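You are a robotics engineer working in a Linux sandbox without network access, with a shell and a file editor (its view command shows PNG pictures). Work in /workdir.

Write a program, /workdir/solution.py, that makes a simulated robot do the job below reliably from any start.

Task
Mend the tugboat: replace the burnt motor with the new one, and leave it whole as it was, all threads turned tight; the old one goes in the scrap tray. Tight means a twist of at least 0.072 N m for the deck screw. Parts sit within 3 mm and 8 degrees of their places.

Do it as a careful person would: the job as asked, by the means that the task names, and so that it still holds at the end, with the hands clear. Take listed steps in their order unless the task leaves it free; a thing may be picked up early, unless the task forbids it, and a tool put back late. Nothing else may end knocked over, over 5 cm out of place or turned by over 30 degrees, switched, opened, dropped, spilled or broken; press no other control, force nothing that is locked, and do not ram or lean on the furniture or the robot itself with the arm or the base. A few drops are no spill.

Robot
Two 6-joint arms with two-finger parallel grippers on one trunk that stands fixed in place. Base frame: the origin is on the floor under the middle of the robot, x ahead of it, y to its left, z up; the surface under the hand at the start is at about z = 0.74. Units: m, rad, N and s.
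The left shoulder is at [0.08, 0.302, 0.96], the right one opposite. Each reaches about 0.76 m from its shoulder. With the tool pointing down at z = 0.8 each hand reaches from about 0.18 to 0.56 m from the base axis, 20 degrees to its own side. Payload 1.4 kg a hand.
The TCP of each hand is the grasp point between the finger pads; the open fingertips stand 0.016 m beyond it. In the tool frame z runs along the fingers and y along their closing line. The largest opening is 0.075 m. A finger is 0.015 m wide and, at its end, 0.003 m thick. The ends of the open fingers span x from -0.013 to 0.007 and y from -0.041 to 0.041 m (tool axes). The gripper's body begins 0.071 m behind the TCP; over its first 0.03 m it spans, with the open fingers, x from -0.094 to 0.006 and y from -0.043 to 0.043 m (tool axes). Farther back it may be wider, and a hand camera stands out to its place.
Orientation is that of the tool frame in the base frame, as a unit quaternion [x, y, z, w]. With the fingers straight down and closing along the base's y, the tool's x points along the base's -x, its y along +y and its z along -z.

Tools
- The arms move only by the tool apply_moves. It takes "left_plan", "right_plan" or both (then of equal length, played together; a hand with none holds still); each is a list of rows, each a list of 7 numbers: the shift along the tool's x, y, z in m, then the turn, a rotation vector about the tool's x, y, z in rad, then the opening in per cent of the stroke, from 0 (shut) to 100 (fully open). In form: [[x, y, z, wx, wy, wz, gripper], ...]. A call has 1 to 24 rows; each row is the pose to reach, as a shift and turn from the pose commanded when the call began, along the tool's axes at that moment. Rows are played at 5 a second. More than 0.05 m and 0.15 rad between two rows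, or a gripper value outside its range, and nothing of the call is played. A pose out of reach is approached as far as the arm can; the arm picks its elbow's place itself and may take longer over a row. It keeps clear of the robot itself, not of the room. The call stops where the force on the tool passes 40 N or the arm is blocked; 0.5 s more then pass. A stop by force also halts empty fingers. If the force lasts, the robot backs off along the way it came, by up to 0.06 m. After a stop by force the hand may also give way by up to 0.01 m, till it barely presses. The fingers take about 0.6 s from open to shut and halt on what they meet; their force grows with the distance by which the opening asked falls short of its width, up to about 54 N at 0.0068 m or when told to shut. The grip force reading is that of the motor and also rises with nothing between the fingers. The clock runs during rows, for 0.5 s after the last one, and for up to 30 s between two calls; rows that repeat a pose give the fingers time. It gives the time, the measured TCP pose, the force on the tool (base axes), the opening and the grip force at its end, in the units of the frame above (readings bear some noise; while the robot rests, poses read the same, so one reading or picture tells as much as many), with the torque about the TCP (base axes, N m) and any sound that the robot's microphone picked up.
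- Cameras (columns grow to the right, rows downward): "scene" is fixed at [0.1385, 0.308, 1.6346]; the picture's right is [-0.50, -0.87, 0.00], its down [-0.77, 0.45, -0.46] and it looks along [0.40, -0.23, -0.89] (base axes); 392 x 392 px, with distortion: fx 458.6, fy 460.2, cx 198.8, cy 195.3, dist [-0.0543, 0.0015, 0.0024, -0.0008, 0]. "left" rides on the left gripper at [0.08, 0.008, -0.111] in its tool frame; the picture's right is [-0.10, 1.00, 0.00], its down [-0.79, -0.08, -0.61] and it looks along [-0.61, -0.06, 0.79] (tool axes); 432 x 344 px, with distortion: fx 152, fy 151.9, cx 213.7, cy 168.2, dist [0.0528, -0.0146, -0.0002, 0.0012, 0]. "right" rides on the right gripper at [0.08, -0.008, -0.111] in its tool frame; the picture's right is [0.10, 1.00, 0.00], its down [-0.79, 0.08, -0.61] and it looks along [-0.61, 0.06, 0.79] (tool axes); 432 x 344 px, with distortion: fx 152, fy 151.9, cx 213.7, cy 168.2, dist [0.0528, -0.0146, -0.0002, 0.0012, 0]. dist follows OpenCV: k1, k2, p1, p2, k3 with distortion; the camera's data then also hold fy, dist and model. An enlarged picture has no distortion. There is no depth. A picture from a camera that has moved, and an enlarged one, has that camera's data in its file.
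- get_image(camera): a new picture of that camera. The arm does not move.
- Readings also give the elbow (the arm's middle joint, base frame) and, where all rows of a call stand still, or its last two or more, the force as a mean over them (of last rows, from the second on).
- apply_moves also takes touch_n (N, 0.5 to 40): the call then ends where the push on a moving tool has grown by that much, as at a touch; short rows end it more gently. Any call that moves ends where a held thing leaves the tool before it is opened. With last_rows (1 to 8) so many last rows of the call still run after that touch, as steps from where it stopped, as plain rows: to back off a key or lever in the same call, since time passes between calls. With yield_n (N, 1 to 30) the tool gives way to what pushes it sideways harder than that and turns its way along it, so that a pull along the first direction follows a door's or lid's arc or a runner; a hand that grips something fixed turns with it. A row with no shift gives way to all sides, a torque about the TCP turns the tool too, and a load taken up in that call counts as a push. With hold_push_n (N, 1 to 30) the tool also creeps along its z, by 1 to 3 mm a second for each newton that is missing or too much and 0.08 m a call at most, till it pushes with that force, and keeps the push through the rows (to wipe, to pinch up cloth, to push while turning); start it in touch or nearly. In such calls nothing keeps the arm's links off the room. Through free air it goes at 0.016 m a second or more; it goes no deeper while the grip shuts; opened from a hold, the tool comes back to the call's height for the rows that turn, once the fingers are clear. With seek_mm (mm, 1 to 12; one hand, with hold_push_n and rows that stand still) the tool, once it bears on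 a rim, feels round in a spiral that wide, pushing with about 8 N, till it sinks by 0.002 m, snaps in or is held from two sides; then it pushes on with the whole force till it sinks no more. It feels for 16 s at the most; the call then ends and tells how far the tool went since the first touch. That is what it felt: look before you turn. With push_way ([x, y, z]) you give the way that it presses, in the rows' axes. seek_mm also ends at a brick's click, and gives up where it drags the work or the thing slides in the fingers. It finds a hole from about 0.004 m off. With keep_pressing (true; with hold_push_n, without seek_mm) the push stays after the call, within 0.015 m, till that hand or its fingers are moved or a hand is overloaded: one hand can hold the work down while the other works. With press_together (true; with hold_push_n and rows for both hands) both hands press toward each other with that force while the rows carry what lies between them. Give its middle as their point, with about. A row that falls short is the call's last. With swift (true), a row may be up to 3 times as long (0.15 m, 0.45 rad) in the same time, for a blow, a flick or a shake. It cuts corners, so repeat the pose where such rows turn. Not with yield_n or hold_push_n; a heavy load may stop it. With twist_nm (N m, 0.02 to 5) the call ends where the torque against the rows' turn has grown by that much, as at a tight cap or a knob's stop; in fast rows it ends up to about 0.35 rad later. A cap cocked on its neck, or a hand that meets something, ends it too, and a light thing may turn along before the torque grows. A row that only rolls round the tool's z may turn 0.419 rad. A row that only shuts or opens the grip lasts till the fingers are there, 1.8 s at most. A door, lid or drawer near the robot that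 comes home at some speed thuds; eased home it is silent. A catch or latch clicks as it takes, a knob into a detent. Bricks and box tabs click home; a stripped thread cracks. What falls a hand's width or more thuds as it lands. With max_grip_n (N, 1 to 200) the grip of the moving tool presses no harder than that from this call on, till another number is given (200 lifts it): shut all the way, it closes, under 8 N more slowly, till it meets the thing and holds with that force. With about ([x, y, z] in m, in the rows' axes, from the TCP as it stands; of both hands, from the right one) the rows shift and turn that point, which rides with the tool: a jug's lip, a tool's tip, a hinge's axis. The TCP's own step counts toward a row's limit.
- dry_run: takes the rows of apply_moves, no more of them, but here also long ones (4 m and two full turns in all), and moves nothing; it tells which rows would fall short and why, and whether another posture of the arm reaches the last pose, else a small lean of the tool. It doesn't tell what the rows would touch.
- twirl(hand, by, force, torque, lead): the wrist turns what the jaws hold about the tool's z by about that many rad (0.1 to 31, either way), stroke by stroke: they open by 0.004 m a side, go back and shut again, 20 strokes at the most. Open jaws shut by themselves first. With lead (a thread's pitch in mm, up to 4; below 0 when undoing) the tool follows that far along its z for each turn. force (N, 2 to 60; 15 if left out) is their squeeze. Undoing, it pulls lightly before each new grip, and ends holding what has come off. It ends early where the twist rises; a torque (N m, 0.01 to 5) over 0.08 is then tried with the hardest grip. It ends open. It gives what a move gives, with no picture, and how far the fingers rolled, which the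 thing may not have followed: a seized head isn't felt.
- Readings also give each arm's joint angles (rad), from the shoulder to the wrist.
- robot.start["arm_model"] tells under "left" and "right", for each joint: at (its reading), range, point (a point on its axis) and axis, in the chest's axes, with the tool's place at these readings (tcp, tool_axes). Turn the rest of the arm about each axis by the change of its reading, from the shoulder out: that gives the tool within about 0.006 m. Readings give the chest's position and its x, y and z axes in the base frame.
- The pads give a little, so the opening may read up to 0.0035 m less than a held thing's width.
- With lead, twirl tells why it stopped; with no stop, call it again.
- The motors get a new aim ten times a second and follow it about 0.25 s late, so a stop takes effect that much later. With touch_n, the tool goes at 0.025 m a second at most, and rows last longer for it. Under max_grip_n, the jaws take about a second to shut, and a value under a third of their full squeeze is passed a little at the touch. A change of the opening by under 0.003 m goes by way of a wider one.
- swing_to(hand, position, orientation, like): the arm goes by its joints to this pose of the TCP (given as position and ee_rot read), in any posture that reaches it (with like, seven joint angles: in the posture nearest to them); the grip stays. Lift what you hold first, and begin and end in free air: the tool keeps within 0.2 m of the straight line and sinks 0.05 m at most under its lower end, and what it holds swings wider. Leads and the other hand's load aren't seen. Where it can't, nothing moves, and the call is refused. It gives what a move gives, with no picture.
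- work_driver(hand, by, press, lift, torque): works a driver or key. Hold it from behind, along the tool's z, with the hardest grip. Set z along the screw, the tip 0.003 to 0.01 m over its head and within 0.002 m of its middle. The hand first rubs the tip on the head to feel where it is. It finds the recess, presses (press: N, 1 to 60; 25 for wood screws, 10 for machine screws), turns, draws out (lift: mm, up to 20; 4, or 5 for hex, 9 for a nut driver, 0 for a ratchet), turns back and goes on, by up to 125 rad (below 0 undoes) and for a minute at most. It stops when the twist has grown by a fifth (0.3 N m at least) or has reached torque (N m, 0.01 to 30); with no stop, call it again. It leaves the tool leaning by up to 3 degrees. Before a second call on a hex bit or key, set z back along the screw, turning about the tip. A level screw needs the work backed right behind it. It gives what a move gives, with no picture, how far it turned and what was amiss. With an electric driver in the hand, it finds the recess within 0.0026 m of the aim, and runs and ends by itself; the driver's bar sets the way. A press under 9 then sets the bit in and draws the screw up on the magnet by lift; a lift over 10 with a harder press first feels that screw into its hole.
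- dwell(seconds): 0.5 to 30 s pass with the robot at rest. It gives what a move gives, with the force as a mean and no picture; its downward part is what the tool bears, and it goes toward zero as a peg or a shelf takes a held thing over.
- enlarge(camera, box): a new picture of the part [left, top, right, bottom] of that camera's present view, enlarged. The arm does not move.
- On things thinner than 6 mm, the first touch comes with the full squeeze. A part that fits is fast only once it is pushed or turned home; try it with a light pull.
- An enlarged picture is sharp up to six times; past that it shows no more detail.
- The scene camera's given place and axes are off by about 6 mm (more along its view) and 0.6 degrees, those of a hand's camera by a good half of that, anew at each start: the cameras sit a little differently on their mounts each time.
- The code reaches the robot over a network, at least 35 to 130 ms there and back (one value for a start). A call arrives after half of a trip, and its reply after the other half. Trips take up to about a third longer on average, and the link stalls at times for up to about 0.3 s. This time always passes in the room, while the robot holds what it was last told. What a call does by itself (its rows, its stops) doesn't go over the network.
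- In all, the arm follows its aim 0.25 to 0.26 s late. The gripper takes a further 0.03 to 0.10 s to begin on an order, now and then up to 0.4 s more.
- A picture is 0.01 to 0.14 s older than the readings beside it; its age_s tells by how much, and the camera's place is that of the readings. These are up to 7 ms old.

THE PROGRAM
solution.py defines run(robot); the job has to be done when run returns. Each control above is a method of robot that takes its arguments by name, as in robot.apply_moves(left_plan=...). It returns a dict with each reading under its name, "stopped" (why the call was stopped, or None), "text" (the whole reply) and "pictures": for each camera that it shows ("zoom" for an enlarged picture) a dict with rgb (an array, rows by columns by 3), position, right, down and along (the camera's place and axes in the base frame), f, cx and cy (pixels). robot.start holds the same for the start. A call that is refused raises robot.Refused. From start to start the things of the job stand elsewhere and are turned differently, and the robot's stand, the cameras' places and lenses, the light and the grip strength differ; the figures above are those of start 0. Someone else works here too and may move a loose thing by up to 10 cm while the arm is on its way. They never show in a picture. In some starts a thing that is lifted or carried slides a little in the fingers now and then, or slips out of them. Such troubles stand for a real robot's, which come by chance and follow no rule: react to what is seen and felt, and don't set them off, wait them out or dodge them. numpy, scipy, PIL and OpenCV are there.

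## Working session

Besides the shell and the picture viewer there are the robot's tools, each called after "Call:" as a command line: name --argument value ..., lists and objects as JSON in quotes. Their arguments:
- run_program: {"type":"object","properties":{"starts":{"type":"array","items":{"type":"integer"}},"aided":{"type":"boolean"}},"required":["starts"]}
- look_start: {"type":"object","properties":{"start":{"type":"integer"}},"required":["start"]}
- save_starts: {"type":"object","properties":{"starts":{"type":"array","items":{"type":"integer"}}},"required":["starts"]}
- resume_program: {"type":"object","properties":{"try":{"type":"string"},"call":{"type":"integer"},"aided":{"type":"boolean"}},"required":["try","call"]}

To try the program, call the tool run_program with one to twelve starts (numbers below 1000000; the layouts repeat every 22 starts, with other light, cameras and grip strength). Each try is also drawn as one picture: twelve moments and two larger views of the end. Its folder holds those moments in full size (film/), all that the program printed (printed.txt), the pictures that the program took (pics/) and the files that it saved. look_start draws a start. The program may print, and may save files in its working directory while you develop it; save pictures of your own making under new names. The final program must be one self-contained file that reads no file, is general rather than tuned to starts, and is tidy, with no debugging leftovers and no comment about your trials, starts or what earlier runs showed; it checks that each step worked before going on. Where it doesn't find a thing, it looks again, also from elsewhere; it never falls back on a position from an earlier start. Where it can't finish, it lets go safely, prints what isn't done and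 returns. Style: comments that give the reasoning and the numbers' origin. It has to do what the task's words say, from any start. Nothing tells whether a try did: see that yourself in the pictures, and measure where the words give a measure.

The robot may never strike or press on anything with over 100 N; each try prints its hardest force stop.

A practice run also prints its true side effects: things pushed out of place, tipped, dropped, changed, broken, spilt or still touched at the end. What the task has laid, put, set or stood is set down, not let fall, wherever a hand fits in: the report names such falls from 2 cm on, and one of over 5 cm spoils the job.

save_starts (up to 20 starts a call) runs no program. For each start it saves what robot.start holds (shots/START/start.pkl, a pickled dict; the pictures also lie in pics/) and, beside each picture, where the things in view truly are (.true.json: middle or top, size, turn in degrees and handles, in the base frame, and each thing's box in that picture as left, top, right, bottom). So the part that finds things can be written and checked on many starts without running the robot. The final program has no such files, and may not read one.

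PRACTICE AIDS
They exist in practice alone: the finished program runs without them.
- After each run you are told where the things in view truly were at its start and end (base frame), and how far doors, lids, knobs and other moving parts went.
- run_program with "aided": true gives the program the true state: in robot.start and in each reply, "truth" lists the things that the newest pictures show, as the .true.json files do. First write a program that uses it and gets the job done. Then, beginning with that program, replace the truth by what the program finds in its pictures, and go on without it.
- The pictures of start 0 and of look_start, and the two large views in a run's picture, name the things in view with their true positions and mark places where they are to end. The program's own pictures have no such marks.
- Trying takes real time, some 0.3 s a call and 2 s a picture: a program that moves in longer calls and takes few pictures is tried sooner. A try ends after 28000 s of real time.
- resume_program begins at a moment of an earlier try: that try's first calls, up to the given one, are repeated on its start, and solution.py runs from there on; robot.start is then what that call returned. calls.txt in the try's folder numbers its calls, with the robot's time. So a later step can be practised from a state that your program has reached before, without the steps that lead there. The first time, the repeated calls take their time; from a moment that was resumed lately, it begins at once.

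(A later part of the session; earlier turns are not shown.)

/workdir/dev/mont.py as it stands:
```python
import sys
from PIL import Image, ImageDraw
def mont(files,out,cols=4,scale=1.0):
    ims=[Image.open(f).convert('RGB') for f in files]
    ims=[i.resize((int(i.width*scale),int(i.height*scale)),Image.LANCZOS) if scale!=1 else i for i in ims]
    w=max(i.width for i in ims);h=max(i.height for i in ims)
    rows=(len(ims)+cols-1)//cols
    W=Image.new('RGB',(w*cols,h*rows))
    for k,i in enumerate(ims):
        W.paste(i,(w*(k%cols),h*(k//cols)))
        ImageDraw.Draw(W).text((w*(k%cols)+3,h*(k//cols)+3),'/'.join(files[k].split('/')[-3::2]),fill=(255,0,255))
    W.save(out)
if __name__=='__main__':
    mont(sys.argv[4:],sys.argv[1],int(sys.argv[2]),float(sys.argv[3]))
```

```bash
cd /workdir/runs/071_start81/pics; python3 /workdir/dev/mont.py /tmp/m81.png 6 0.6 $(for n in 463 468 471 472 474 483 484 486 487 489 493 498 504 505 507 511 521 533 540 550 555 556 561 567; do echo $PWD/${n}_zoom.png; done); python3 - <<'E'
from PIL import Image
print(Image.open('/tmp/m81.png').size)
E
cd /workdir/runs/071_start90; grep -n "" calls.txt | sed -n '330,671p' | awk '{print $2,$4}' | tr '\n' ';' | cut -c1-200; cat /workdir/dev/src/e_bench.py
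```

```text
(1554, 820)
663.8 enlarge;664.3 dry_run;668.1 apply_moves;668.2 enlarge;668.2 enlarge;668.7 enlarge;669.3 dry_run;673.1 apply_moves;673.1 enlarge;673.2 enlarge;673.9 enlarge;674.4 dry_run;678.2 apply_moves;678.2 
# ------------------------------------------------------------------------------------------------------------- bench

Viewpoint = namedtuple('Viewpoint', 'camera screens')


class Chart:
    """The table from above, in square cells: which have been seen, and which of those show the bare mat."""
    CELL = 3.
    PLACES = np.mgrid[-290:350:CELL, -480:380:CELL, 0:1][..., 0].transpose(1, 2, 0)

    def __init__(self):
        self.seen, self.bare = np.zeros((2, *self.PLACES.shape[:2]), bool)

    def cells(self, points):
        cells = np.round((points[..., :2] - self.PLACES[0, 0, :2]) / self.CELL).astype(int)
        return tuple(np.moveaxis(cells.clip(0, np.array(self.seen.shape) - 1), -1, 0))

    def cover(self, corners, grow=0.):
        """The cells under a convex thing, grown by so many mm."""
        outline = cv2.convexHull(np.column_stack(self.cells(corners)[::-1]).astype('i4'))
        cells = cv2.fillConvexPoly(np.zeros(self.seen.shape, 'u1'), outline, 1)
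        return self.distance(cells == 0) <= grow

    def distance(self, cells):
        """For each of these cells, how far the nearest other one is, in mm."""
        return self.CELL * cv2.distanceTransform(cells.astype('u1'), cv2.DIST_L2, 5).clip(0, 999)

    def add(self, view, known):
        """Enter what a view shows between the known bodies. Returns the cells in which it shows something else."""
        places = self.PLACES.reshape(-1, 3)
        shown = view.shows(places + .5 * UP, known, 4).reshape(self.seen.shape)
        shown &= unit(view.camera[:3, 3] - self.PLACES)[..., 2] > .4  # a flatter look smears things too much
        sample = shown & (self.bare | ~self.seen) & (np.linalg.norm(self.PLACES, axis=2) < 300)
        if sample.sum() < 200:
            return np.zeros_like(shown)
        colour = view.sample(view.pixels(self.PLACES))
        tint = colour / (colour.sum(2, keepdims=True) + 1)  # a shadow leaves the tint as it is
        other = np.linalg.norm(tint - np.median(tint[sample], axis=0), axis=2) > .05
        other = cv2.medianBlur(other.astype('u1'), 3) > 0
        self.seen |= shown
        self.bare[shown] = ~other[shown]
        return shown & other

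    def spots(self, cells, width, count):
        """The places where a patch of about this width stands out most from its surroundings."""
        core, round_it = (cv2.GaussianBlur(cells.astype('f4'), (0, 0), width / self.CELL * k) for k in (.3, .8))
        merit = core - 1.5 * round_it
        peaks = (merit == cv2.dilate(merit, np.ones((int(width / self.CELL) | 1,) * 2, 'u1'))) & (merit > .08)
        return self.PLACES[peaks][np.argsort(-merit[peaks])][:count]


class Bench:
    """What is known of the things on the table, how to find them, and how to move among them."""
    RESTS = {'left': ((270, 430, 980), 30), 'right': ((260, -300, 980), 0)}  # base frame; out of the other arm's way
    HULL_PLAY = (1, 1, .2, .002, .002, .015)  # in the stand's chocks
    LIKENESS = .58  # share of a thing's edges that have to show; look-alikes stay under a half

    def __init__(self, robot):
        self.link = Link(robot)
        self.left, self.right = Arm(self.link, 'left'), Arm(self.link, 'right')
        self.scene, self.chart = Lens(self.link, 'scene'), Chart()
        self.hull = None  # its pose, once the stand is found
        self.fitted = {'wheelhouse', 'deck', 'clip', 'burnt motor'}
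        self.crooked = {}  # poses in the hull of those of them that do not sit right
        self.loose = {}  # poses of the things that lie on the table
        self.out = {self.left, self.right}  # arms that are neither at rest nor holding the boat

    def boat(self):
        closed = 'deck' in self.fitted
        parts = sorted(self.fitted & {'deck', 'wheelhouse'} if closed else self.fitted)
        return Body(CLOSED_HULL if closed else OPEN_HULL, self.hull, self.HULL_PLAY,
                    [(SHAPES[name], self.crooked.get(name, HOME[name])) for name in parts])

    def known(self, without=()):
        fixed = [] if self.hull is None else [Body(STAND, np.eye(4)), self.boat()]
        return fixed + [Body(SHAPES[name], T) for name, T in self.loose.items() if name not in without]

    def screens(self, camera_arm=None):
        """What of the robot may stand in a camera's way."""
        return [body for arm in (self.left, self.right) if arm is not camera_arm
                for body in (*arm.screens(), arm.limbs())]

    def look(self, arm):
        """Measure the hand's pose against the stand and the boat. Returns whether that worked."""
        stand, boat, *others = self.known()
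        view = arm.shoot(np.r_[STAND.corners, gunwale(60)], 6 + 2 * arm.unsure, self.screens(arm) + others)
        if arm.learn(view, [stand, boat]):
            self.hull = boat.T
            return True
        return False

    # Moving

    def heights(self, without=()):
        """How high the things on the table may reach, for each cell of the chart."""
        bare, heights = self.chart.bare.copy(), np.zeros(self.chart.bare.shape)
        for body in self.known():
            bare |= self.chart.cover(apply(body.T, body.shape.corners), 15)
        for body in self.known(without):
            for shape, T in body.riders:
                for solid in shape.solids:
                    corners = apply(body.T @ T, solid.corners)
                    top = corners[:, 2].max() * self.chart.cover(corners, 3)
                    if shape is TRAY:
                        top[self.chart.cover(apply(body.T, TRAY_FLOOR))] = TRAY_FLOOR[0, 2]
                    heights = np.maximum(heights, top)
        # Other things count as tall as the screwdriver's handle; behind the boat they may rise like the leaflet.
        leaflet = 2.7 * self.chart.distance(~bare) * (self.chart.PLACES[..., 0] > 60)
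        other = ~bare & (self.chart.seen | (leaflet > 0))
        return np.maximum(heights, cv2.dilate(other * leaflet.clip(34, 280), np.ones((3, 3))))

    def clearance(self, T, points, heights):
        """By how many mm these points of a tool at T clear the things on the table and the robot's own frame.

        That reaches 170 mm ahead and 865 mm high (found with dry runs).
        """
        points = apply(T, points)
        frame = (apply(self.link.stand, points)[:, ::2] - (178, 873)).max(1)
        return min((points[:, 2] - heights[self.chart.cells(points)]).min(), frame.min())

    def travel(self, arm, goal, opening=None):
        """Go to a pose by the joints, as low as clears everything, so that a part that slips out does not fall far."""
        for other in self.out - {arm}:
            self.rest(other)
        self.out.add(arm)
        self.swing(arm, goal, opening)

    def swing(self, arm, goal, opening=None):
        arm.opening, arm.trim = arm.opening if opening is None else opening, np.zeros(3)
        start, end = arm.planned, arm.joints(goal)[0]
        if arm.chain.margin(end) < 0:
            raise Blocked(f'the {arm.name} arm does not reach')
        heights, points, s, best = self.heights(), arm.outline(), np.linspace(0, 1, 60)[:, None], (-np.inf, None)
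        for lift in (0, .04, .08, .12, .17, .23, .3, .4, .5):  # rad at the shoulder, taken back at the wrist
            path = start + (end - start) * (s if lift == 0 else ((s - .12) / .76).clip(0, 1))
            path += lift * (np.minimum(s, 1 - s) / .18).clip(0, 1) * [0, -1, 0, 1, 0, 0]
            poses = [arm.pose_at(q) for q in path.clip(*(arm.chain.range + [.01, -.01]).T)]
            clear = [self.clearance(T, points, heights) for T in poses]
            spare = min(clear) - min(14, clear[0] - 2, clear[-1] - 2)
            if spare > 0 and not arm.meets(poses[3::4]):
                best = spare, poses
                break
            if min(spare, 0) > best[0] + 1:
                best = min(spare, 0), poses
        spare, poses = best
        if spare < -25:  # up to this, the heights may just be on the safe side
            raise Blocked(f'there is no clear way for the {arm.name} hand')
        rows = [arm.aim]
        for T, following in zip(poses, poses[1:]):
            if (np.array(miss(rows[-1], following)) > ((16, 5) if arm.load else (30, 7))).any():
                rows.append(T)
        if not arm.follow(rows[1:] + [goal] * 2) and miss(arm.true, goal)[0] > 30:
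            raise Blocked(f'the {arm.name} arm was stopped on its way')

    def rest(self, arm):
        place, yaw = self.RESTS[arm.name]
        self.out.discard(arm)
        self.swing(arm, inv(self.link.stand) @ pose(place, down(yaw)))

    # Finding

    def scene_view(self):
        """The table in the scene camera, whose pose is corrected by the stand where that shows."""
        expected, screens = inv(self.link.stand) @ self.scene.pose, self.screens()
        if self.hull is not None and not self.scene.checked:
            bodies = self.known()[:2]
            view = self.scene.shoot(expected, STAND.corners, 40, screens)
            view.swing_camera(bodies, 25 * view.f / np.linalg.norm(expected[:3, 3]))
            view.fit(bodies, np.diag([6, 6, 6, .01, .01, .01]) ** 2, expected=expected)
            if bodies[0].share > .6:
                expected, self.scene.pose, self.scene.checked = view.camera, self.link.stand @ view.camera, True
        return self.scene.shoot(expected, box((-260, 260), (-400, 300), (0,)), 0, screens)

    def lookout(self, arm, place):
        """A pose from which the hand's camera sees this place just short of the fingertips, from 260 mm above it."""
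        way = place - arm.shoulder[:2]
        for pitch in (25, 15, 35, 5, 45, 55):
            ray = np.r_[unit(way) * np.tan(np.radians(pitch + 15)), -1]
            axes = down(bearing(way), pitch)
            T = tool_at(np.r_[place, 0] - 260 * ray, axes, arm.eye[:3, 3])
            if arm.margin(T) > .05 and (self.hull is None or self.clearance(T, arm.outline(), self.heights()) > 15):
                return T
        return None

    def views(self):
        """Wide views of the table and the lenses that took them: first those for which no arm has to move."""
        for arm in self.out:
            yield arm.lens, arm.shoot(screens=self.screens(arm))
        yield self.scene, self.scene_view()
        for arm, place in ((self.left, (-110, 60)), (self.left, (110, 60)),
                           (self.right, (-110, -200)), (self.right, (110, -200))):
            T = self.lookout(arm, place)
            if T is not None:
                self.travel(arm, T)
                if self.hull is not None:
                    self.look(arm)
                yield arm.lens, arm.shoot(screens=self.screens(arm))
        for arm in list(self.out):
            self.rest(arm)
        yield self.scene, self.scene_view()

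    def match(self, lens, view, shape, T, reach, yaws, known, riders=()):
        """Fit a shape that lies within reach mm of T, in an enlarged part of a view. Returns its share and pose."""
        corners, near = apply(T, shape.corners), len(yaws) < 9
        if not near:  # it may be turned any way
            corners = post(*T[:2, 3], np.linalg.norm(shape.corners[:, :2], axis=1).max(), 0, corners[:, 2].max())
        view = lens.shoot(view.camera, corners, reach + 4, [*view.screens, *known])
        # Where a hand's own pose is in doubt, the thing may seem to float or to lean; far from where the hand last saw
        # the stand, its pitch may be off by 0.05 rad. Only the tray is large enough to tell its height by its size.
        arm, doubt = {arm.lens: arm for arm in (self.left, self.right)}.get(lens), 1
        if arm:
            blind = .05 * min(1, np.abs(arm.q - arm.looked_at).max())
            doubt = max(1, .7 * arm.unsure, blind * np.linalg.norm(T[:2, 3] - view.camera[:2, 3]))
        heights = range(-12, 13, 4) if near and shape is TRAY else (0,)
        body = Body(shape, T, (8, 8, .5 + doubt, .01 + doubt / 300, .01 + doubt / 300, .2), riders)
        view.place_body(body, reach, [raised(T, z) @ level(yaw=yaw) for z, yaw in product(heights, yaws)], doubt / 8)
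        view.fit([body], spans=(12, 8, 5, 3, 2) if doubt > 3 or len(heights) > 1 else (6, 4, 3, 2))
        return body.share * (body.seen > (.2 if near else .4) * len(body.edges(view.camera[:3, 3]))), body.T

    def search(self, shapes, places, reach, riders=()):
        """Look for one of these named shapes near the places that each view suggests. Returns its name and pose."""
        for lens, view in self.views():
            known, best, found = self.known(), self.LIKENESS, None
            for place in places(view):
                for name, shape in shapes.items():
                    start = level(*place[:2], -shape.corners[:, 2].min())
                    share, T = self.match(lens, view, shape, start, reach, range(0, 360, 8), known, riders)
                    foot, sky = T[None, :3, 3] * [1, 1, 0] + 2 * UP, T[:3, 3] + 99 * UP
                    if share > best and not any(b.hides(foot, sky, 0)[0] for b in known if b.shape is not TRAY):
                        best, found = share, (name, T)
                if best > .75:
                    break
            if found:
                return found
        raise Failed(f'the {next(iter(shapes))} is not to be seen on the table')

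    def find(self, name):
        """Look for a loose thing among the unexplained patches of about its size."""
        before, names = self.loose.pop(name, None), CLIPS if name in CLIPS else [name]
        width = np.sqrt(np.ptp(SHAPES[name].corners[:, :2], axis=0).prod())

        def patches(view):
            return view.on_level(view.pixels(self.chart.spots(self.chart.add(view, self.known()), width, 5)), 10)
        try:
            name, T = self.search({n: SHAPES[n] for n in names}, patches, 8 + .35 * width)
        except (Failed, self.link.robot.Refused):
            if before is not None:  # it is looked at again before it is touched
                self.loose[name] = before
            raise
        # The two ends of these look alike.
        turned = name in ('wheelhouse', 'clip') and abs(heading(T if before is None else inv(before) @ T)) > 90
        self.loose[name] = level(*T[:2, 3], -SHAPES[name].corners[:, 2].min(), heading(T) + 180 * turned)

    def locate(self, arm, name, reach, likeness=LIKENESS):
        """Measure a loose thing afresh with a hand's camera. Returns whether it is within reach mm of where it was."""
        T, view = self.loose[name], Viewpoint(arm.true @ arm.eye, arm.screens() + self.screens(arm))
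        start, known = level(*T[:3, 3], heading(T)), self.known([name])
        share, T = self.match(arm.lens, view, SHAPES[name], start, reach, range(-16, 17, 8), known)
        if name == 'clip' and likeness < share < .75:  # a toppled one may score that much too
            likeness = max(likeness, self.match(arm.lens, view, TOPPLED_CLIP, T, reach, (0, 180), known)[0])
        if share > likeness:
            self.loose[name] = level(*T[:3, 3], heading(T))
        return share > likeness

    def find_stand(self):
        """Look for the boat under the largest blue patches, one of which is the roof of its wheelhouse."""
        def roofs(view):
            tint = view.smooth / (view.smooth.sum(2, keepdims=True) + 30)
            blue = (tint[..., 2] > tint[..., 1] + .06) & (tint[..., 2] > tint[..., 0] + .12)
            _, _, sizes, middles = cv2.connectedComponentsWithStats(blue.astype('u1'))
            places = view.on_level(middles[1:][np.argsort(-sizes[1:, cv2.CC_STAT_AREA])[:8]], 84)
            return places[np.linalg.norm(places[:, :2], axis=1) < 300]
        riders = [(CLOSED_HULL, np.eye(4)), (DECK, HOME['deck']), (WHEELHOUSE, HOME['wheelhouse'])]
        T = self.search({'boat': STAND}, roofs, 45, riders)[1]
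        found = level(*T[:2, 3], 0, heading(T))
        self.link.stand, self.hull = self.link.stand @ found, np.eye(4)
        for arm in (self.left, self.right):
            arm.aim = inv(found) @ arm.aim

    def survey(self):
        """Chart the table round the stand, looking from more places while over a tenth of it is unseen."""
        near = self.chart.cover(box((-200, 200), (-300, 240), (0,))) & ~self.chart.cover(STAND.corners, 45)
        for _, view in self.views():
            self.chart.add(view, self.known())
            if self.chart.seen[near].mean() > .9:
                break
```

View /tmp/m81.png

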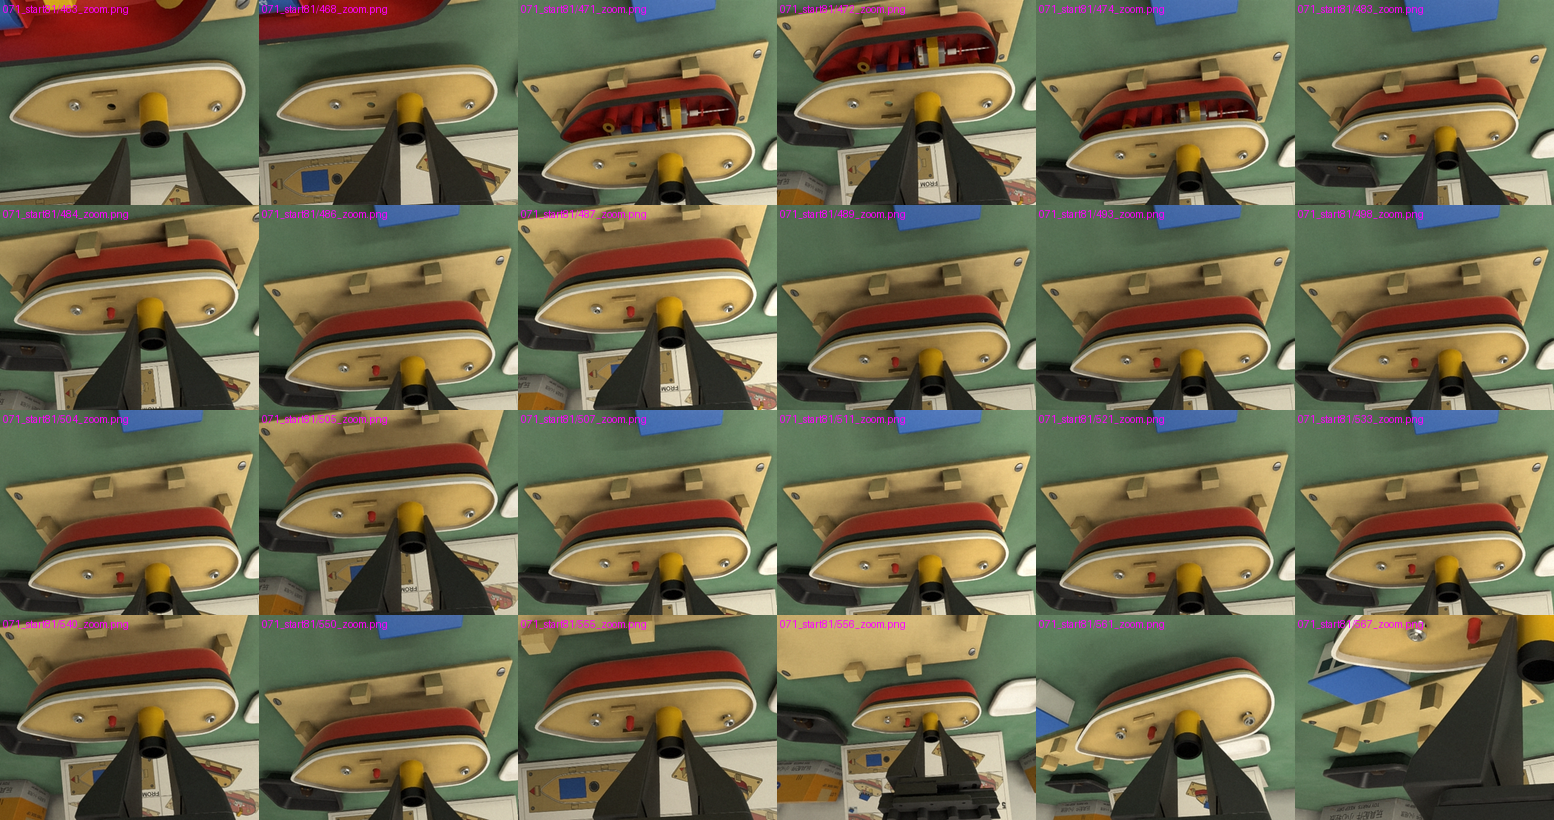

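```bash
cd /workdir/runs/071_start90; ls film; ls pics/*.png | awk -F/ '{print $2}' | tail -75 | tr '\n' ' '; tail -75 calls.txt | awk '{print $1,$2,$4}' | tr '\n' ';'; python3 /workdir/dev/mont.py /tmp/m90.png 8 0.45 $(ls $PWD/pics/*.png | tail -56); cat /workdir/dev/offline.py | head -70
```

```text
00_0s.png
01_34s.png
02_73s.png
03_112s.png
04_163s.png
05_234s.png
06_327s.png
07_459s.png
08_643s.png
09_755s.png
10_884s.png
11_1021s.png
570_zoom.png 573_zoom.png 574_zoom.png 575_zoom.png 578_zoom.png 579_zoom.png 580_zoom.png 591_zoom.png 593_zoom.png 600_zoom.png 601_zoom.png 604_zoom.png 605_zoom.png 606_zoom.png 619_zoom.png 620_zoom.png 623_zoom.png 628_zoom.png 633_zoom.png 634_zoom.png 635_zoom.png 645_zoom.png 646_zoom.png 649_zoom.png 654_zoom.png 658_zoom.png 659_zoom.png 661_zoom.png 671_zoom.png 672_zoom.png 675_zoom.png 676_zoom.png 679_zoom.png 680_zoom.png 681_zoom.png 682_zoom.png 683_zoom.png 684_zoom.png 685_zoom.png 686_zoom.png 687_zoom.png 688_zoom.png 689_zoom.png 690_zoom.png 691_zoom.png 692_zoom.png 693_zoom.png 694_zoom.png 695_zoom.png 696_zoom.png 697_zoom.png 698_zoom.png 699_zoom.png 700_zoom.png 701_zoom.png 702_zoom.png 704_zoom.png 705_zoom.png 706_zoom.png 707_zoom.png 708_zoom.png 709_zoom.png 710_zoom.png 711_zoom.png 712_zoom.png 713_zoom.png 714_zoom.png 716_zoom.png 717_zoom.png 718_zoom.png 719_zoom.png 720_zoom.png 721_zoom.png 722_zoom.png 723_zoom.png 597 960.3 apply_moves;598 962.5 apply_moves;599 962.5 enlarge;600 962.8 dry_run;601 968.2 apply_moves;602 973.4 apply_moves;603 973.5 enlarge;604 973.9 enlarge;605 975.5 apply_moves;606 975.5 enlarge;607 977.0 apply_moves;608 978.2 apply_moves;609 979.6 apply_moves;610 981.1 apply_moves;611 982.1 apply_moves;612 983.0 apply_moves;613 984.2 apply_moves;614 985.0 apply_moves;615 985.0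 enlarge;616 985.3 enlarge;617 987.8 apply_moves;618 990.0 apply_moves;619 990.0 enlarge;620 990.7 enlarge;621 991.1 dry_run;622 993.1 apply_moves;623 993.2 enlarge;624 993.7 enlarge;625 994.0 enlarge;626 994.2 enlarge;627 994.6 enlarge;628 995.1 enlarge;629 995.6 enlarge;630 996.1 enlarge;631 996.6 enlarge;632 997.0 enlarge;633 997.5 enlarge;634 998.0 enlarge;635 998.3 enlarge;636 998.8 enlarge;637 999.0 enlarge;638 999.4 enlarge;639 999.9 enlarge;640 1000.4 enlarge;641 1000.9 enlarge;642 1001.4 enlarge;643 1001.8 enlarge;644 1002.3 enlarge;645 1002.8 enlarge;646 1003.1 enlarge;647 1005.7 apply_moves;648 1005.9 enlarge;649 1006.2 enlarge;650 1006.6 enlarge;651 1007.0 enlarge;652 1007.3 enlarge;653 1007.8 enlarge;654 1008.1 enlarge;655 1008.6 enlarge;656 1009.0 enlarge;657 1009.5 enlarge;658 1010.0 enlarge;659 1012.6 apply_moves;660 1012.8 enlarge;661 1013.0 enlarge;662 1013.5 enlarge;663 1014.0 enlarge;664 1014.4 enlarge;665 1015.0 enlarge;666 1015.2 enlarge;667 1015.7 enlarge;668 1016.2 dry_run;669 1019.6 apply_moves;670 1019.8 dry_run;671 1020.8 apply_moves;"""fake robot from a saved start: enlarge is emulated by resampling the start picture"""
import sys,pickle,json; sys.path.insert(0,'/workdir/dev')
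import numpy as np, cv2
class Fake:
    def __init__(s,n):
        s.start=pickle.load(open(f'/workdir/shots/{n}/start.pkl','rb')); s.truth={}; s.n=0
        for c in ('scene','left','right'):
            for t in json.load(open(f'/workdir/shots/{n}/pics/000_{c}.true.json'))['things']:
                if 'centre' in t: s.truth[t['name']]=t
    def enlarge(s,camera,box):
        s.n+=1
        p=s.start['pictures'][camera]; h,w=p['rgb'].shape[:2]; k=w/(box[2]-box[0])
        K=np.array([[p['f'],0,p['cx']],[0,p['fy'],p['cy']],[0,0,1]]); N=np.array([[p['f']*k,0,(p['cx']-box[0])*k],[0,p['f']*k,(p['cy']-box[1])*k],[0,0,1]])
        m=cv2.initUndistortRectifyMap(K,p['dist'],None,N,(w,h),cv2.CV_32FC1)
        return {'pictures':{'zoom':dict(rgb=cv2.remap(p['rgb'],*m,cv2.INTER_CUBIC),f=N[0,0],cx=N[0,2],cy=N[1,2])}}

import tug
from tug import *
class Kin(Fake):
    """perfect arms, no physics"""
    class Refused(Exception): pass
    def __init__(s,n):
        super().__init__(n); s.r=dict(s.start); s.rows=0; s.log=[]
        s.chain={a:Chain(s.start['arm_model'][a],pose((0,0,960))) for a in('left','right')}
    def dry_run(s,**k): return {'text':''}
    def apply_moves(s,left_plan=None,right_plan=None,**k):
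        r=dict(s.r,text='',stopped=None)
        for a,plan in(('left',left_plan),('right',right_plan)):
            if plan is None: continue
            assert 1<=len(plan)<=24; s.rows+=len(plan)+3
            T0=pose(1000*np.array(r[a+'_position']),Rotation.from_quat(r[a+'_ee_rot']).as_matrix()); q=np.array(r[a+'_joint angles'])[Chain.USED]; P=T0
            for row in plan:
                T=T0@pose(1000*np.array(row[:3]),rot(row[3:6])); m=miss(P,T); P=T
                assert m[0]<58*(3 if k.get('swift') else 1) and m[1]<11*(3 if k.get('swift') else 1),m
                q2=s.chain[a].solve(T,q)
                if q2 is None: r['text']='out of reach'; print('OUT OF REACH'); break
                q=q2
            r[a+'_position']=T[:3,3]/1000; r[a+'_ee_rot']=Rotation.from_matrix(T[:3,:3]).as_quat(); r[a+'_joint angles']=np.insert(q,2,0); r[a+'_finger_gap']=row[6]*.00075
        s.r=r; return r
def stub(J,f):
    """replace the vision by the truth"""
    b=1000*np.array(f.truth['tugboat hull']['centre'][:2])
    def place(n,z):
        t=f.truth[n]; return level(*(1000*np.array(t['centre'][:2])-b),z,t['yaw']-90)
    def find_stand():
        old=J.link.stand; J.link.stand=level(*b,740); J.hull=np.eye(4)
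        for a in(J.left,J.right): a.aim=inv(J.link.stand)@old@a.aim
    def survey():
        c=J.chart; c.seen[:]=True; c.bare[:]=True
        c.bare&=~c.cover(apply(place('cross screwdriver',0),box((-17,17),(-102,102),(0,))),5)
        c.bare&=~c.cover(box((75,145),(159,249),(0,)),3)
        c.bare&=~c.cover(box((max(190,place('new motor',0)[0,3]+35),400),(-230,230),(0,)))
    def find(n):
        if n=='new motor' and n not in J.loose: J.loose[n]=place(n,7.5)@level(0,-4.2,0)
        if n=='scrap tray': J.loose[n]=place(n,0)@level(yaw=90)
    J.find_stand,J.survey,J.find=find_stand,survey,find
    J.look=lambda *a,**k:True
    J.locate=lambda *a,**k:True
    J.check_load=lambda *a,**k:True
    J.chart.add=lambda *a:None
    for a in(J.left,J.right):
        a.calibrate=lambda:None; a.shoot=lambda *a,**k:None
    def close_on(arm,name,grip,where):
        arm.jaws(grip.width); arm.load,arm.grip=(name,inv(arm.true)@where@level(yaw=grip.skew)),grip; return True
    J.close_on=close_on
    J.offset=lambda *a:(0,0)
    for a in(J.left,J.right): a.press=lambda *a,**k:setattr(J.link,'heard','pop snap')
```

View /tmp/m90.png

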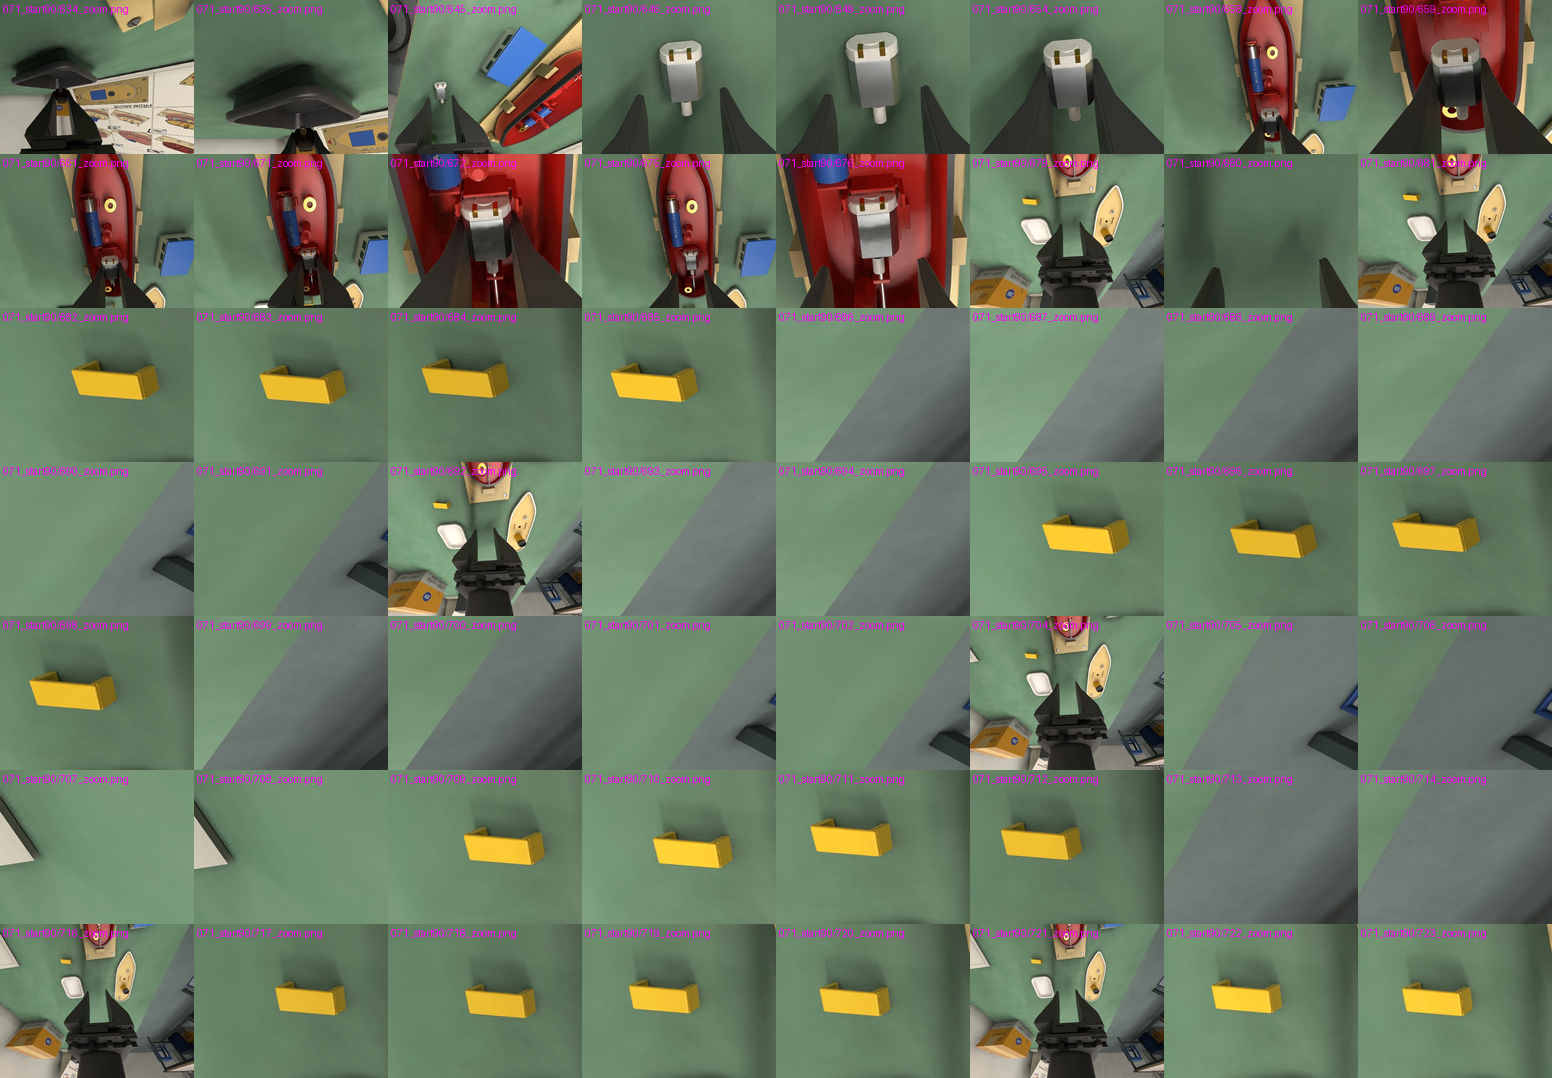

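```bash
cd /workdir/runs/071_start90; python3 /workdir/dev/mont.py /tmp/m90b.png 6 0.55 $(ls $PWD/pics/*.png | awk -F/ '{n=$NF+0; if(n>=440 && n<=478) print}' | head -24); grep -n -E -A7 "^(CLIP|WHEELHOUSE) " /workdir/dev/src/b_shapes.py; grep -n -A14 "^def down" /workdir/dev/src/*.py; grep -n -A22 "def hand_points" /workdir/dev/src/*.py; cat /workdir/dev/plan_top.py; cat /workdir/dev/devrun.py; cat /workdir/dev/inject.py
```

```text
165:WHEELHOUSE = Shape(solids=[Solid(box((-20.1, 20.1), (-27, 27), (31, 33)), BLUE, 2.5),
166-                           Solid(box((-18.7, 18.7), (-25, 25), (0, 31)), WHITE, 2.5)])
167:CLIP = Shape(solids=[Solid(box(xs, (-5, 5), zs), YELLOW)
168-                     for xs, zs in (((-13.4, 13.4), (16, 18)), ((-13.4, -11), (0, 16.5)), ((11, 13.4), (0, 16.5)))])
169-TOPPLE = pose((0, 9, 5), rot([np.pi / 2, 0, 0]))  # lays the clip on its side, with its bridge towards -y
170-TOPPLED_CLIP = Shape(solids=[Solid(apply(TOPPLE, solid.corners), YELLOW) for solid in CLIP.solids])
171-NEW_MOTOR, BURNT_MOTOR = motor_shape(True), motor_shape(False)
172-SCREW_CAP = Shape(solids=[Solid(np.r_[circle(0, 0, -1.4, 4.4), circle(0, 0, 0, 3.5)], METAL, 1.)])
173-# The tray's outer wall mirrors the mat, so only its rim counts.
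174-TRAY = Shape(solids=[Solid(np.r_[rounded(60.5, 50.5, 19, 21), rounded(60.5, 50.5, 22.5, 21),
/workdir/dev/src/a_geometry.py:97:def down(yaw=0., pitch=0., roll=0.):
/workdir/dev/src/a_geometry.py-98-    """Tool axes with the fingers down, in degrees. At yaw 0 they close along y and the camera is on the robot's side.
/workdir/dev/src/a_geometry.py-99-
/workdir/dev/src/a_geometry.py-100-    Pitch leans the hand towards its camera and keeps the pads upright; roll leans it along the closing line.
/workdir/dev/src/a_geometry.py-101-    """
/workdir/dev/src/a_geometry.py-102-    yaw, pitch, roll = np.radians([yaw, pitch, roll])
/workdir/dev/src/a_geometry.py-103-    return rot(UP * yaw) @ np.diag([-1., 1., -1.]) @ rot([0, -pitch, 0]) @ rot([roll, 0, 0])
/workdir/dev/src/a_geometry.py-104-
/workdir/dev/src/a_geometry.py-105-
/workdir/dev/src/a_geometry.py-106-def hand_yaw(T):
/workdir/dev/src/a_geometry.py-107-    """The yaw in the sense of down(), whatever the pitch."""
/workdir/dev/src/a_geometry.py-108-    return bearing((T[1, 1], -T[0, 1]))
/workdir/dev/src/a_geometry.py-109-
/workdir/dev/src/a_geometry.py-110-
/workdir/dev/src/a_geometry.py-111-def tool_at(place, R, point=TIP):
/workdir/dev/src/b_shapes.py:142:def hand_points(gap):
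/workdir/dev/src/b_shapes.py-143-    """The corners of the fingers, the gripper's body, the camera and the wrist, in the tool frame."""
/workdir/dev/src/b_shapes.py-144-    fingers = [(x, side * (gap / 2 + thick * k), z) for k in (0, 1) for side in (1, -1) for x, thick, z in (
/workdir/dev/src/b_shapes.py-145-        (6, 3, 15.5), (-6, 3, 15.5), (6, 5, 3), (-16, 5, 3), (6, 8, -10), (-27, 8, -10), (6, 15, -30),
/workdir/dev/src/b_shapes.py-146-        (-38, 11, -20), (-49, 15, -30), (-60, 22, -40), (6, 30, -50), (-70, 30, -50))]
/workdir/dev/src/b_shapes.py-147-    return np.r_[fingers, box(np.linspace(-100, 12, 5), np.linspace(-50, 50, 5), (-66, -110)),
/workdir/dev/src/b_shapes.py-148-                 box((60, 78, 94), (-24, 0, 24), (-108, -135)), box((-95, 10), (-50, 50), (-170, -240))]
/workdir/dev/src/b_shapes.py-149-
/workdir/dev/src/b_shapes.py-150-
/workdir/dev/src/b_shapes.py-151-SCREWS = {'aft': (9, 70), 'fore': (-5, -35)}
/workdir/dev/src/b_shapes.py-152-FUNNEL = (0, 22)
/workdir/dev/src/b_shapes.py-153-STAND = Shape([contour(oblong(42, 116, 8), WOOD, 4)]
/workdir/dev/src/b_shapes.py-154-              + [contour(circle(x, y, 8.5, 3.4), METAL, 1.7) for x, y in product((-34, 34), (-109, 109))],
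/workdir/dev/src/b_shapes.py-155-              [Solid(box((-42, 42), (-116, 116), (0, 8)))])
/workdir/dev/src/b_shapes.py-156-HULL_BODY = Solid(np.r_[gunwale(48, 1.2)[::3], gunwale(8)[::3] * [.9, .87, 1]])
/workdir/dev/src/b_shapes.py-157-CLOSED_HULL = Shape(solids=[HULL_BODY])
/workdir/dev/src/b_shapes.py-158-OPEN_HULL = Shape([contour(gunwale(48, -1.2), GREY_ON_RED, 4, inward=True)]
/workdir/dev/src/b_shapes.py-159-                  + [contour(circle(x, y, 48, 5.4), (0, 1, -.5), 2) for x, y in SCREWS.values()],
/workdir/dev/src/b_shapes.py-160-                  [HULL_BODY, Solid(post(0, -12, 2.5, 48, 63))])
/workdir/dev/src/b_shapes.py-161-# The other parts have their origins on their undersides; HOME says where these lie in the hull.
/workdir/dev/src/b_shapes.py-162-DECK = Shape([contour(gunwale(12, 1.2), WHITE, 5), contour(gunwale(12, -1.2), WHITE, 5, inward=True)],
/workdir/dev/src/b_shapes.py-163-             [Solid(np.r_[gunwale(4, 1.2)[::3], gunwale(7, 1.2)[::3]]), Solid(box((-20, 20), (-50, 50), (0, 4))),
/workdir/dev/src/b_shapes.py-164-              Solid(post(*FUNNEL, 10, 7, 34)), Solid(post(*FUNNEL, 10, 34, 42), (-1, 0, 0), 2)])
from dbg import *
from offline import *
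import traceback
from multiprocessing import Pool
def one(S):
    f=Kin(S); J=Job(f); stub(J,f); out=''
    J.undo=J.tighten=lambda s: J.engaged.clear(); J.seat_of=lambda a,n: HOME[n]
    notes=[]
    def close_on(arm,name,grip,where):
        arm.jaws(grip.width); arm.load,arm.grip=(name,inv(arm.true)@where@level(yaw=grip.skew)),grip; arm.taken=arm.load[1]; return True
    J.close_on=close_on
    ld=J.lay_down
    def lay(arm,T,*a,**k): notes.append(f'{arm.name[0]}:{arm.load[0][:4]}({T[0,3]:.0f},{T[1,3]:.0f},{heading(T):.0f})'); return ld(arm,T,*a,**k)
    J.lay_down=lay
    pu=J.pick_up
    def pick(name,arm,grip,a): notes.append(f'{arm.name[0]}^{name[:4]}[{hand_yaw(grip.pose)-grip.skew:.0f},{np.degrees(np.arcsin(-grip.pose[2,0])):.0f}]'); return pu(name,arm,grip,a)
    J.pick_up=pick
    for text,g in J.steps()[:8]: g()
    T0=J.loose['clip']; rng=np.random.default_rng(S); bare=J.chart.bare.copy()
    for k in range(2):
        notes.clear(); t=time.time(); J.fitted.discard('clip'); J.loose.pop('clip',None); J.chart.bare=bare.copy()
        for a in (J.left,J.right): a.load=None
        while True:
            p=T0[:2,3]+(rng.uniform(-70,70,2) if k else rng.uniform(-10,10,2)); T=level(*p,0,rng.uniform(-180,180) if k else heading(T0)+180*rng.integers(2))
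            if J.heights()[J.chart.cover(apply(T,TOPPLED_CLIP.corners),8 if k else 0)].max()==0: break
        J.loose['toppled clip']=T; out+=f'{S}: ({p[0]:.0f},{p[1]:.0f},{heading(T):.0f}) '
        try: J.install_clip()
        except Exception as e: out+=f'FAIL {e!r} '+(traceback.format_exc()[-400:] if not isinstance(e,Failed) else ''); J.loose.pop('toppled clip',None)
        out+=' '.join(notes)+f' {time.time()-t:.0f}s\n'
    return out
if __name__=='__main__':
    import io,contextlib
    for r in Pool(2).imap(one,[int(a) for a in sys.argv[1:]] or range(22)): print(r,end='',flush=True)
"""development wrapper: logs, overlays, snapshots"""
from dbg import *
import traceback, os
TIMES=[]
class Spy:
    def __init__(s,robot,n=0): s.r=robot; s.start=robot.start; s.n=n; s.truth={}; s.Refused=robot.Refused; s.note(robot.start); s.pics=0
    def note(s,r):
        T=r.get('truth') or []
        for name in {t['name'] for t in T if 'centre' in t}: s.truth[name]=[dict(t,at=s.n) for t in T if t['name']==name and 'centre' in t]
    def __getattr__(s,name):
        f=getattr(s.r,name)
        def g(**k):
            t=time.time(); r=f(**k); s.note(r); TIMES.append((name,len(k.get('left_plan') or k.get('right_plan') or ()),time.time()-t,r.get('clock'),list(r.get('pictures') or ())))
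            s.pics+=name in('enlarge','get_image'); s.n+=1
            for l in r['text'].split('\n'):
                if any(w in l for w in ('heard','out of reach','would meet','stopped','left the')): print(f'   #{s.n} ! {l[:200]}')
            return r
        return g
J=None; K=[0]; DEPTH=[0]
def spy(): return J.link.robot
def origin():
    p=J.link.stand[:2,3]; return np.r_[np.round((p-[15,26])/50)*50+[15,26],740]
DATA=[]
def rec(s,r,*a,**k): DATA.append((s.name,s.chain,s.command,s.read,s.q,s.value('force'),s.value('torque'),k.get('free',True)))
def where(*names):
    for n,ts in spy().truth.items():
        if any(x in n for x in names):
            for t in sorted(ts,key=lambda t:t['centre'][1]):
                print(f"   T@{t['at']}",n,1000*np.array(t['centre'])-origin(),'yaw',t['yaw'],'tilt',t['tilt'],np.array(t['foot_top_z'])*1000-740)
def state(arm,tag=''):
    print(f'   #{spy().n} {tag} {arm.name} tip',apply(arm.true,TIP),'off',fmt(difference(arm.aim,arm.true)),'F',np.array(arm.value('force')),'M',np.round(arm.value('torque'),2).tolist(),'gap %.1f ff %.1f'%(arm.gap,arm.value('finger_force')))
def hook(cls,name,after):
    f=getattr(cls,name)
    def g(s,*a,**k):
        r=f(s,*a,**k); after(s,r,*a,**k); return r
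    setattr(cls,name,g)
def trace(cls,*names):
    for name in names:
        if not hasattr(cls,name): continue
        def mk(f,name):
            def g(s,*a,**k):
                print(f'#{spy().n} '+'.'*DEPTH[0]+name,*[x.name if isinstance(x,Arm) else fT(x) if getattr(x,"shape",0)==(4,4) else x for x in a if not callable(x) and not isinstance(x,list)])
                DEPTH[0]+=1
                try: return f(s,*a,**k)
                finally: DEPTH[0]-=1
            return g
        setattr(cls,name,mk(getattr(cls,name),name))
def onfit(v,r,bodies,*a,**k):
    K[0]+=1; txt=' '.join(f'{b.matched}/{b.seen}' for b in bodies)
    cv2.imwrite(f'v{K[0]:03d}.jpg',draw(v,bodies,1.5,f'v{K[0]} #{spy().n} {txt}')[:,:,::-1],[1,88])
    pickle.dump((v.rgb,v.f,v.centre,v.camera,[b.T for b in bodies]),open(f'v{K[0]:03d}.pkl','wb'))
    print(f'      v{K[0]} {txt} cam',fmt(r[0]),'body',fT(bodies[-1].T))
OUT=sys.stdout
def say(*a): print(*a,file=OUT); print(*a)
Grip.__repr__=lambda g:f'Grip(place {np.round(g.place,1)} {fT(g.pose)} w{g.width} skew{g.skew})'
def install():
    sys.stdout=open('log.txt','w',buffering=1)
    hook(View,'fit',onfit); hook(Arm,'press',lambda s,r,*a,**k: state(s,f'press{a}')); hook(Job,'check_load',lambda s,r,a,*b,**k: (print('   load',a.load and fT(inv(a.load[1]))),where('hull',a.load[0].replace('toppled ','') if a.load else 'hull')))
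    hook(Arm,'calibrate',lambda s,r: print('   eye',s.name,s.eye[:3,3]))
    hook(Arm,'jaws',lambda s,r,*a,**k: state(s,'jaws'))
    hook(Arm,'move',lambda s,r,*a,**k: state(s,'move'))
    
    trace(Job,'travel','rest','find','find_stand','survey','hold_boat','release_boat','take_off','park','lay_down','pick_up','put_on','undo','tighten','check_load','scrap','fetch','recover','inspect')
    def note(s,*a):
        a=[fmt(x) if getattr(x,'shape',0)==(6,) else round(float(x),2) if isinstance(x,float) else x for x in a]
        state(s.left,'NOTE '+' '.join(map(str,a)))
        if a[0] in('turned','head'): where('deck screw')
        if a[0] in('seat','pressed'): where('hull',a[1])
    Job.note=note
def snapshot(tag):
    r=J.link.robot; J.link.robot=None
    pickle.dump((J,r.n,r.truth),open(f'snap_{tag}.pkl','wb')); J.link.robot=r
    (say if tag in('fail',13) else print)(f'SNAP {tag} at call {r.n} pics {r.pics} clock',J.link.reading.get('clock'))
def start(robot):
    global J
    install(); J=Job(Spy(robot)); return J
def resume(robot,run,tag):
    global J
    install(); J,n,truth=pickle.load(open(f'/workdir/runs/{run}/snap_{tag}.pkl','rb')); J.link.robot=Spy(robot,n); J.link.robot.truth=truth
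    J.link.heard=''; J.__dict__.setdefault('driven',{'aft':0.,'fore':0.}); J.__dict__.setdefault('idle',{'aft':[],'fore':[]})
    return J
def steps(first=0,last=99):
    try:
        for k,(text,f) in enumerate(J.steps()):
            if first<=k<=last:
                print('=====',k,text)
                def g():
                    try: f()
                    except Exception as e: traceback.print_exc(file=sys.stdout); say(f'  #{spy().n} step',k,repr(e)); snapshot(f'err{spy().n}'); raise
                if not J.attempt(text,g): raise Failed('gave up at '+text)
                snapshot(k)
                where('hull','deck','wheelhouse','motor','clip','scrap')
        return True
    except Exception as e: traceback.print_exc(file=sys.stdout); say('FAIL',repr(e)); snapshot('fail')
    finally: chartpic(); pickle.dump(TIMES,open('times.pkl','wb'))
def chartpic():
    h=J.heights(); save(cv2.resize(np.dstack([np.clip(h*2.5,0,255),J.chart.bare*120,~J.chart.seen*150]).astype('u1')[::-1,::-1],None,fx=2,fy=2,interpolation=0),'chart.png')

def zoom(arm,points,margin,name,b=None,k=1.5):
    v=arm.shoot(points,margin); im=cv2.resize(v.rgb,None,fx=k,fy=k,interpolation=cv2.INTER_CUBIC)
    save(tile([im,draw(v,b,k,name)],2) if b else im,name+'.png'); pickle.dump((v.rgb,v.f,v.centre,v.camera,J.hull,arm.true),open(name+'.pkl','wb')); return v
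def truepose(name):
    t=spy().truth.get({'deck':'boat deck','clip':'motor clip','toppled clip':'motor clip'}.get(name,name))
    if not t: return '?'
    t=t[0]; return f"T@{t['at']} {1000*np.array(t['centre'])-origin()} yaw {t['yaw']-90} tilt {t['tilt']}"
_install=install
def install():
    _install()
    def loc(s,r,arm,name,*a): print('   LOC',name,r,fT(s.loose[name]@level(0,4.2*('motor' in name))),truepose(name),'unsure %.1f elbow %.2f'%(arm.unsure,arm.q[2]))
    hook(Job,'locate',loc)
    hook(Job,'find',lambda s,r,name: [print('   FOUND',n,fT(s.loose[n]@level(0,4.2*('motor' in n))),truepose(n)) for n in (CLIPS if name in CLIPS else [name]) if n in s.loose])
def gname(g): return f'Grip(yaw {hand_yaw(g.pose)-g.skew:.0f} pitch {np.degrees(np.arcsin(-g.pose[2,0])):.0f} skew {g.skew})'
Grip.__repr__=gname
"""practice only: makes a held part drop once, to exercise the recovery"""
import devrun as D
from dbg import *
def install(J,plan):
    """plan: {(part,'boat'|'table'): height in mm above the grip at which it drops, or ('carry', n-th call)}"""
    z0={}; close=Job.close_on; call=Link.call
    def close_on(s,arm,name,grip,where):
        r=close(s,arm,name,grip,where); z0[arm]=[(name,'boat' if where[2,3]>20 else 'table'),arm.true[2,3],0]; return r
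    def c(s,name,**k):
        r=call(s,name,**k)
        for arm in (J.left,J.right):
            key=arm.name+'_plan'
            if name=='apply_moves' and key in k and arm.load and arm in z0 and z0[arm][0] in plan and arm.true[2,3]>z0[arm][1]+20:
                z0[arm][2]+=1
                if z0[arm][2]>=plan[z0[arm][0]]:
                    del plan[z0[arm][0]]; D.say(f'  #{D.spy().n} DROP',z0[arm][0],'tip',apply(arm.true,TIP))
                    call(s,name,**{key:[[0,0,0,0,0,0,min(100,(arm.gap+14)/.75)]]*3})
                    r=call(s,name,**{key:[[0,0,0,0,0,0,0]]*4})
        return r
    Job.close_on=close_on; Link.call=c
```

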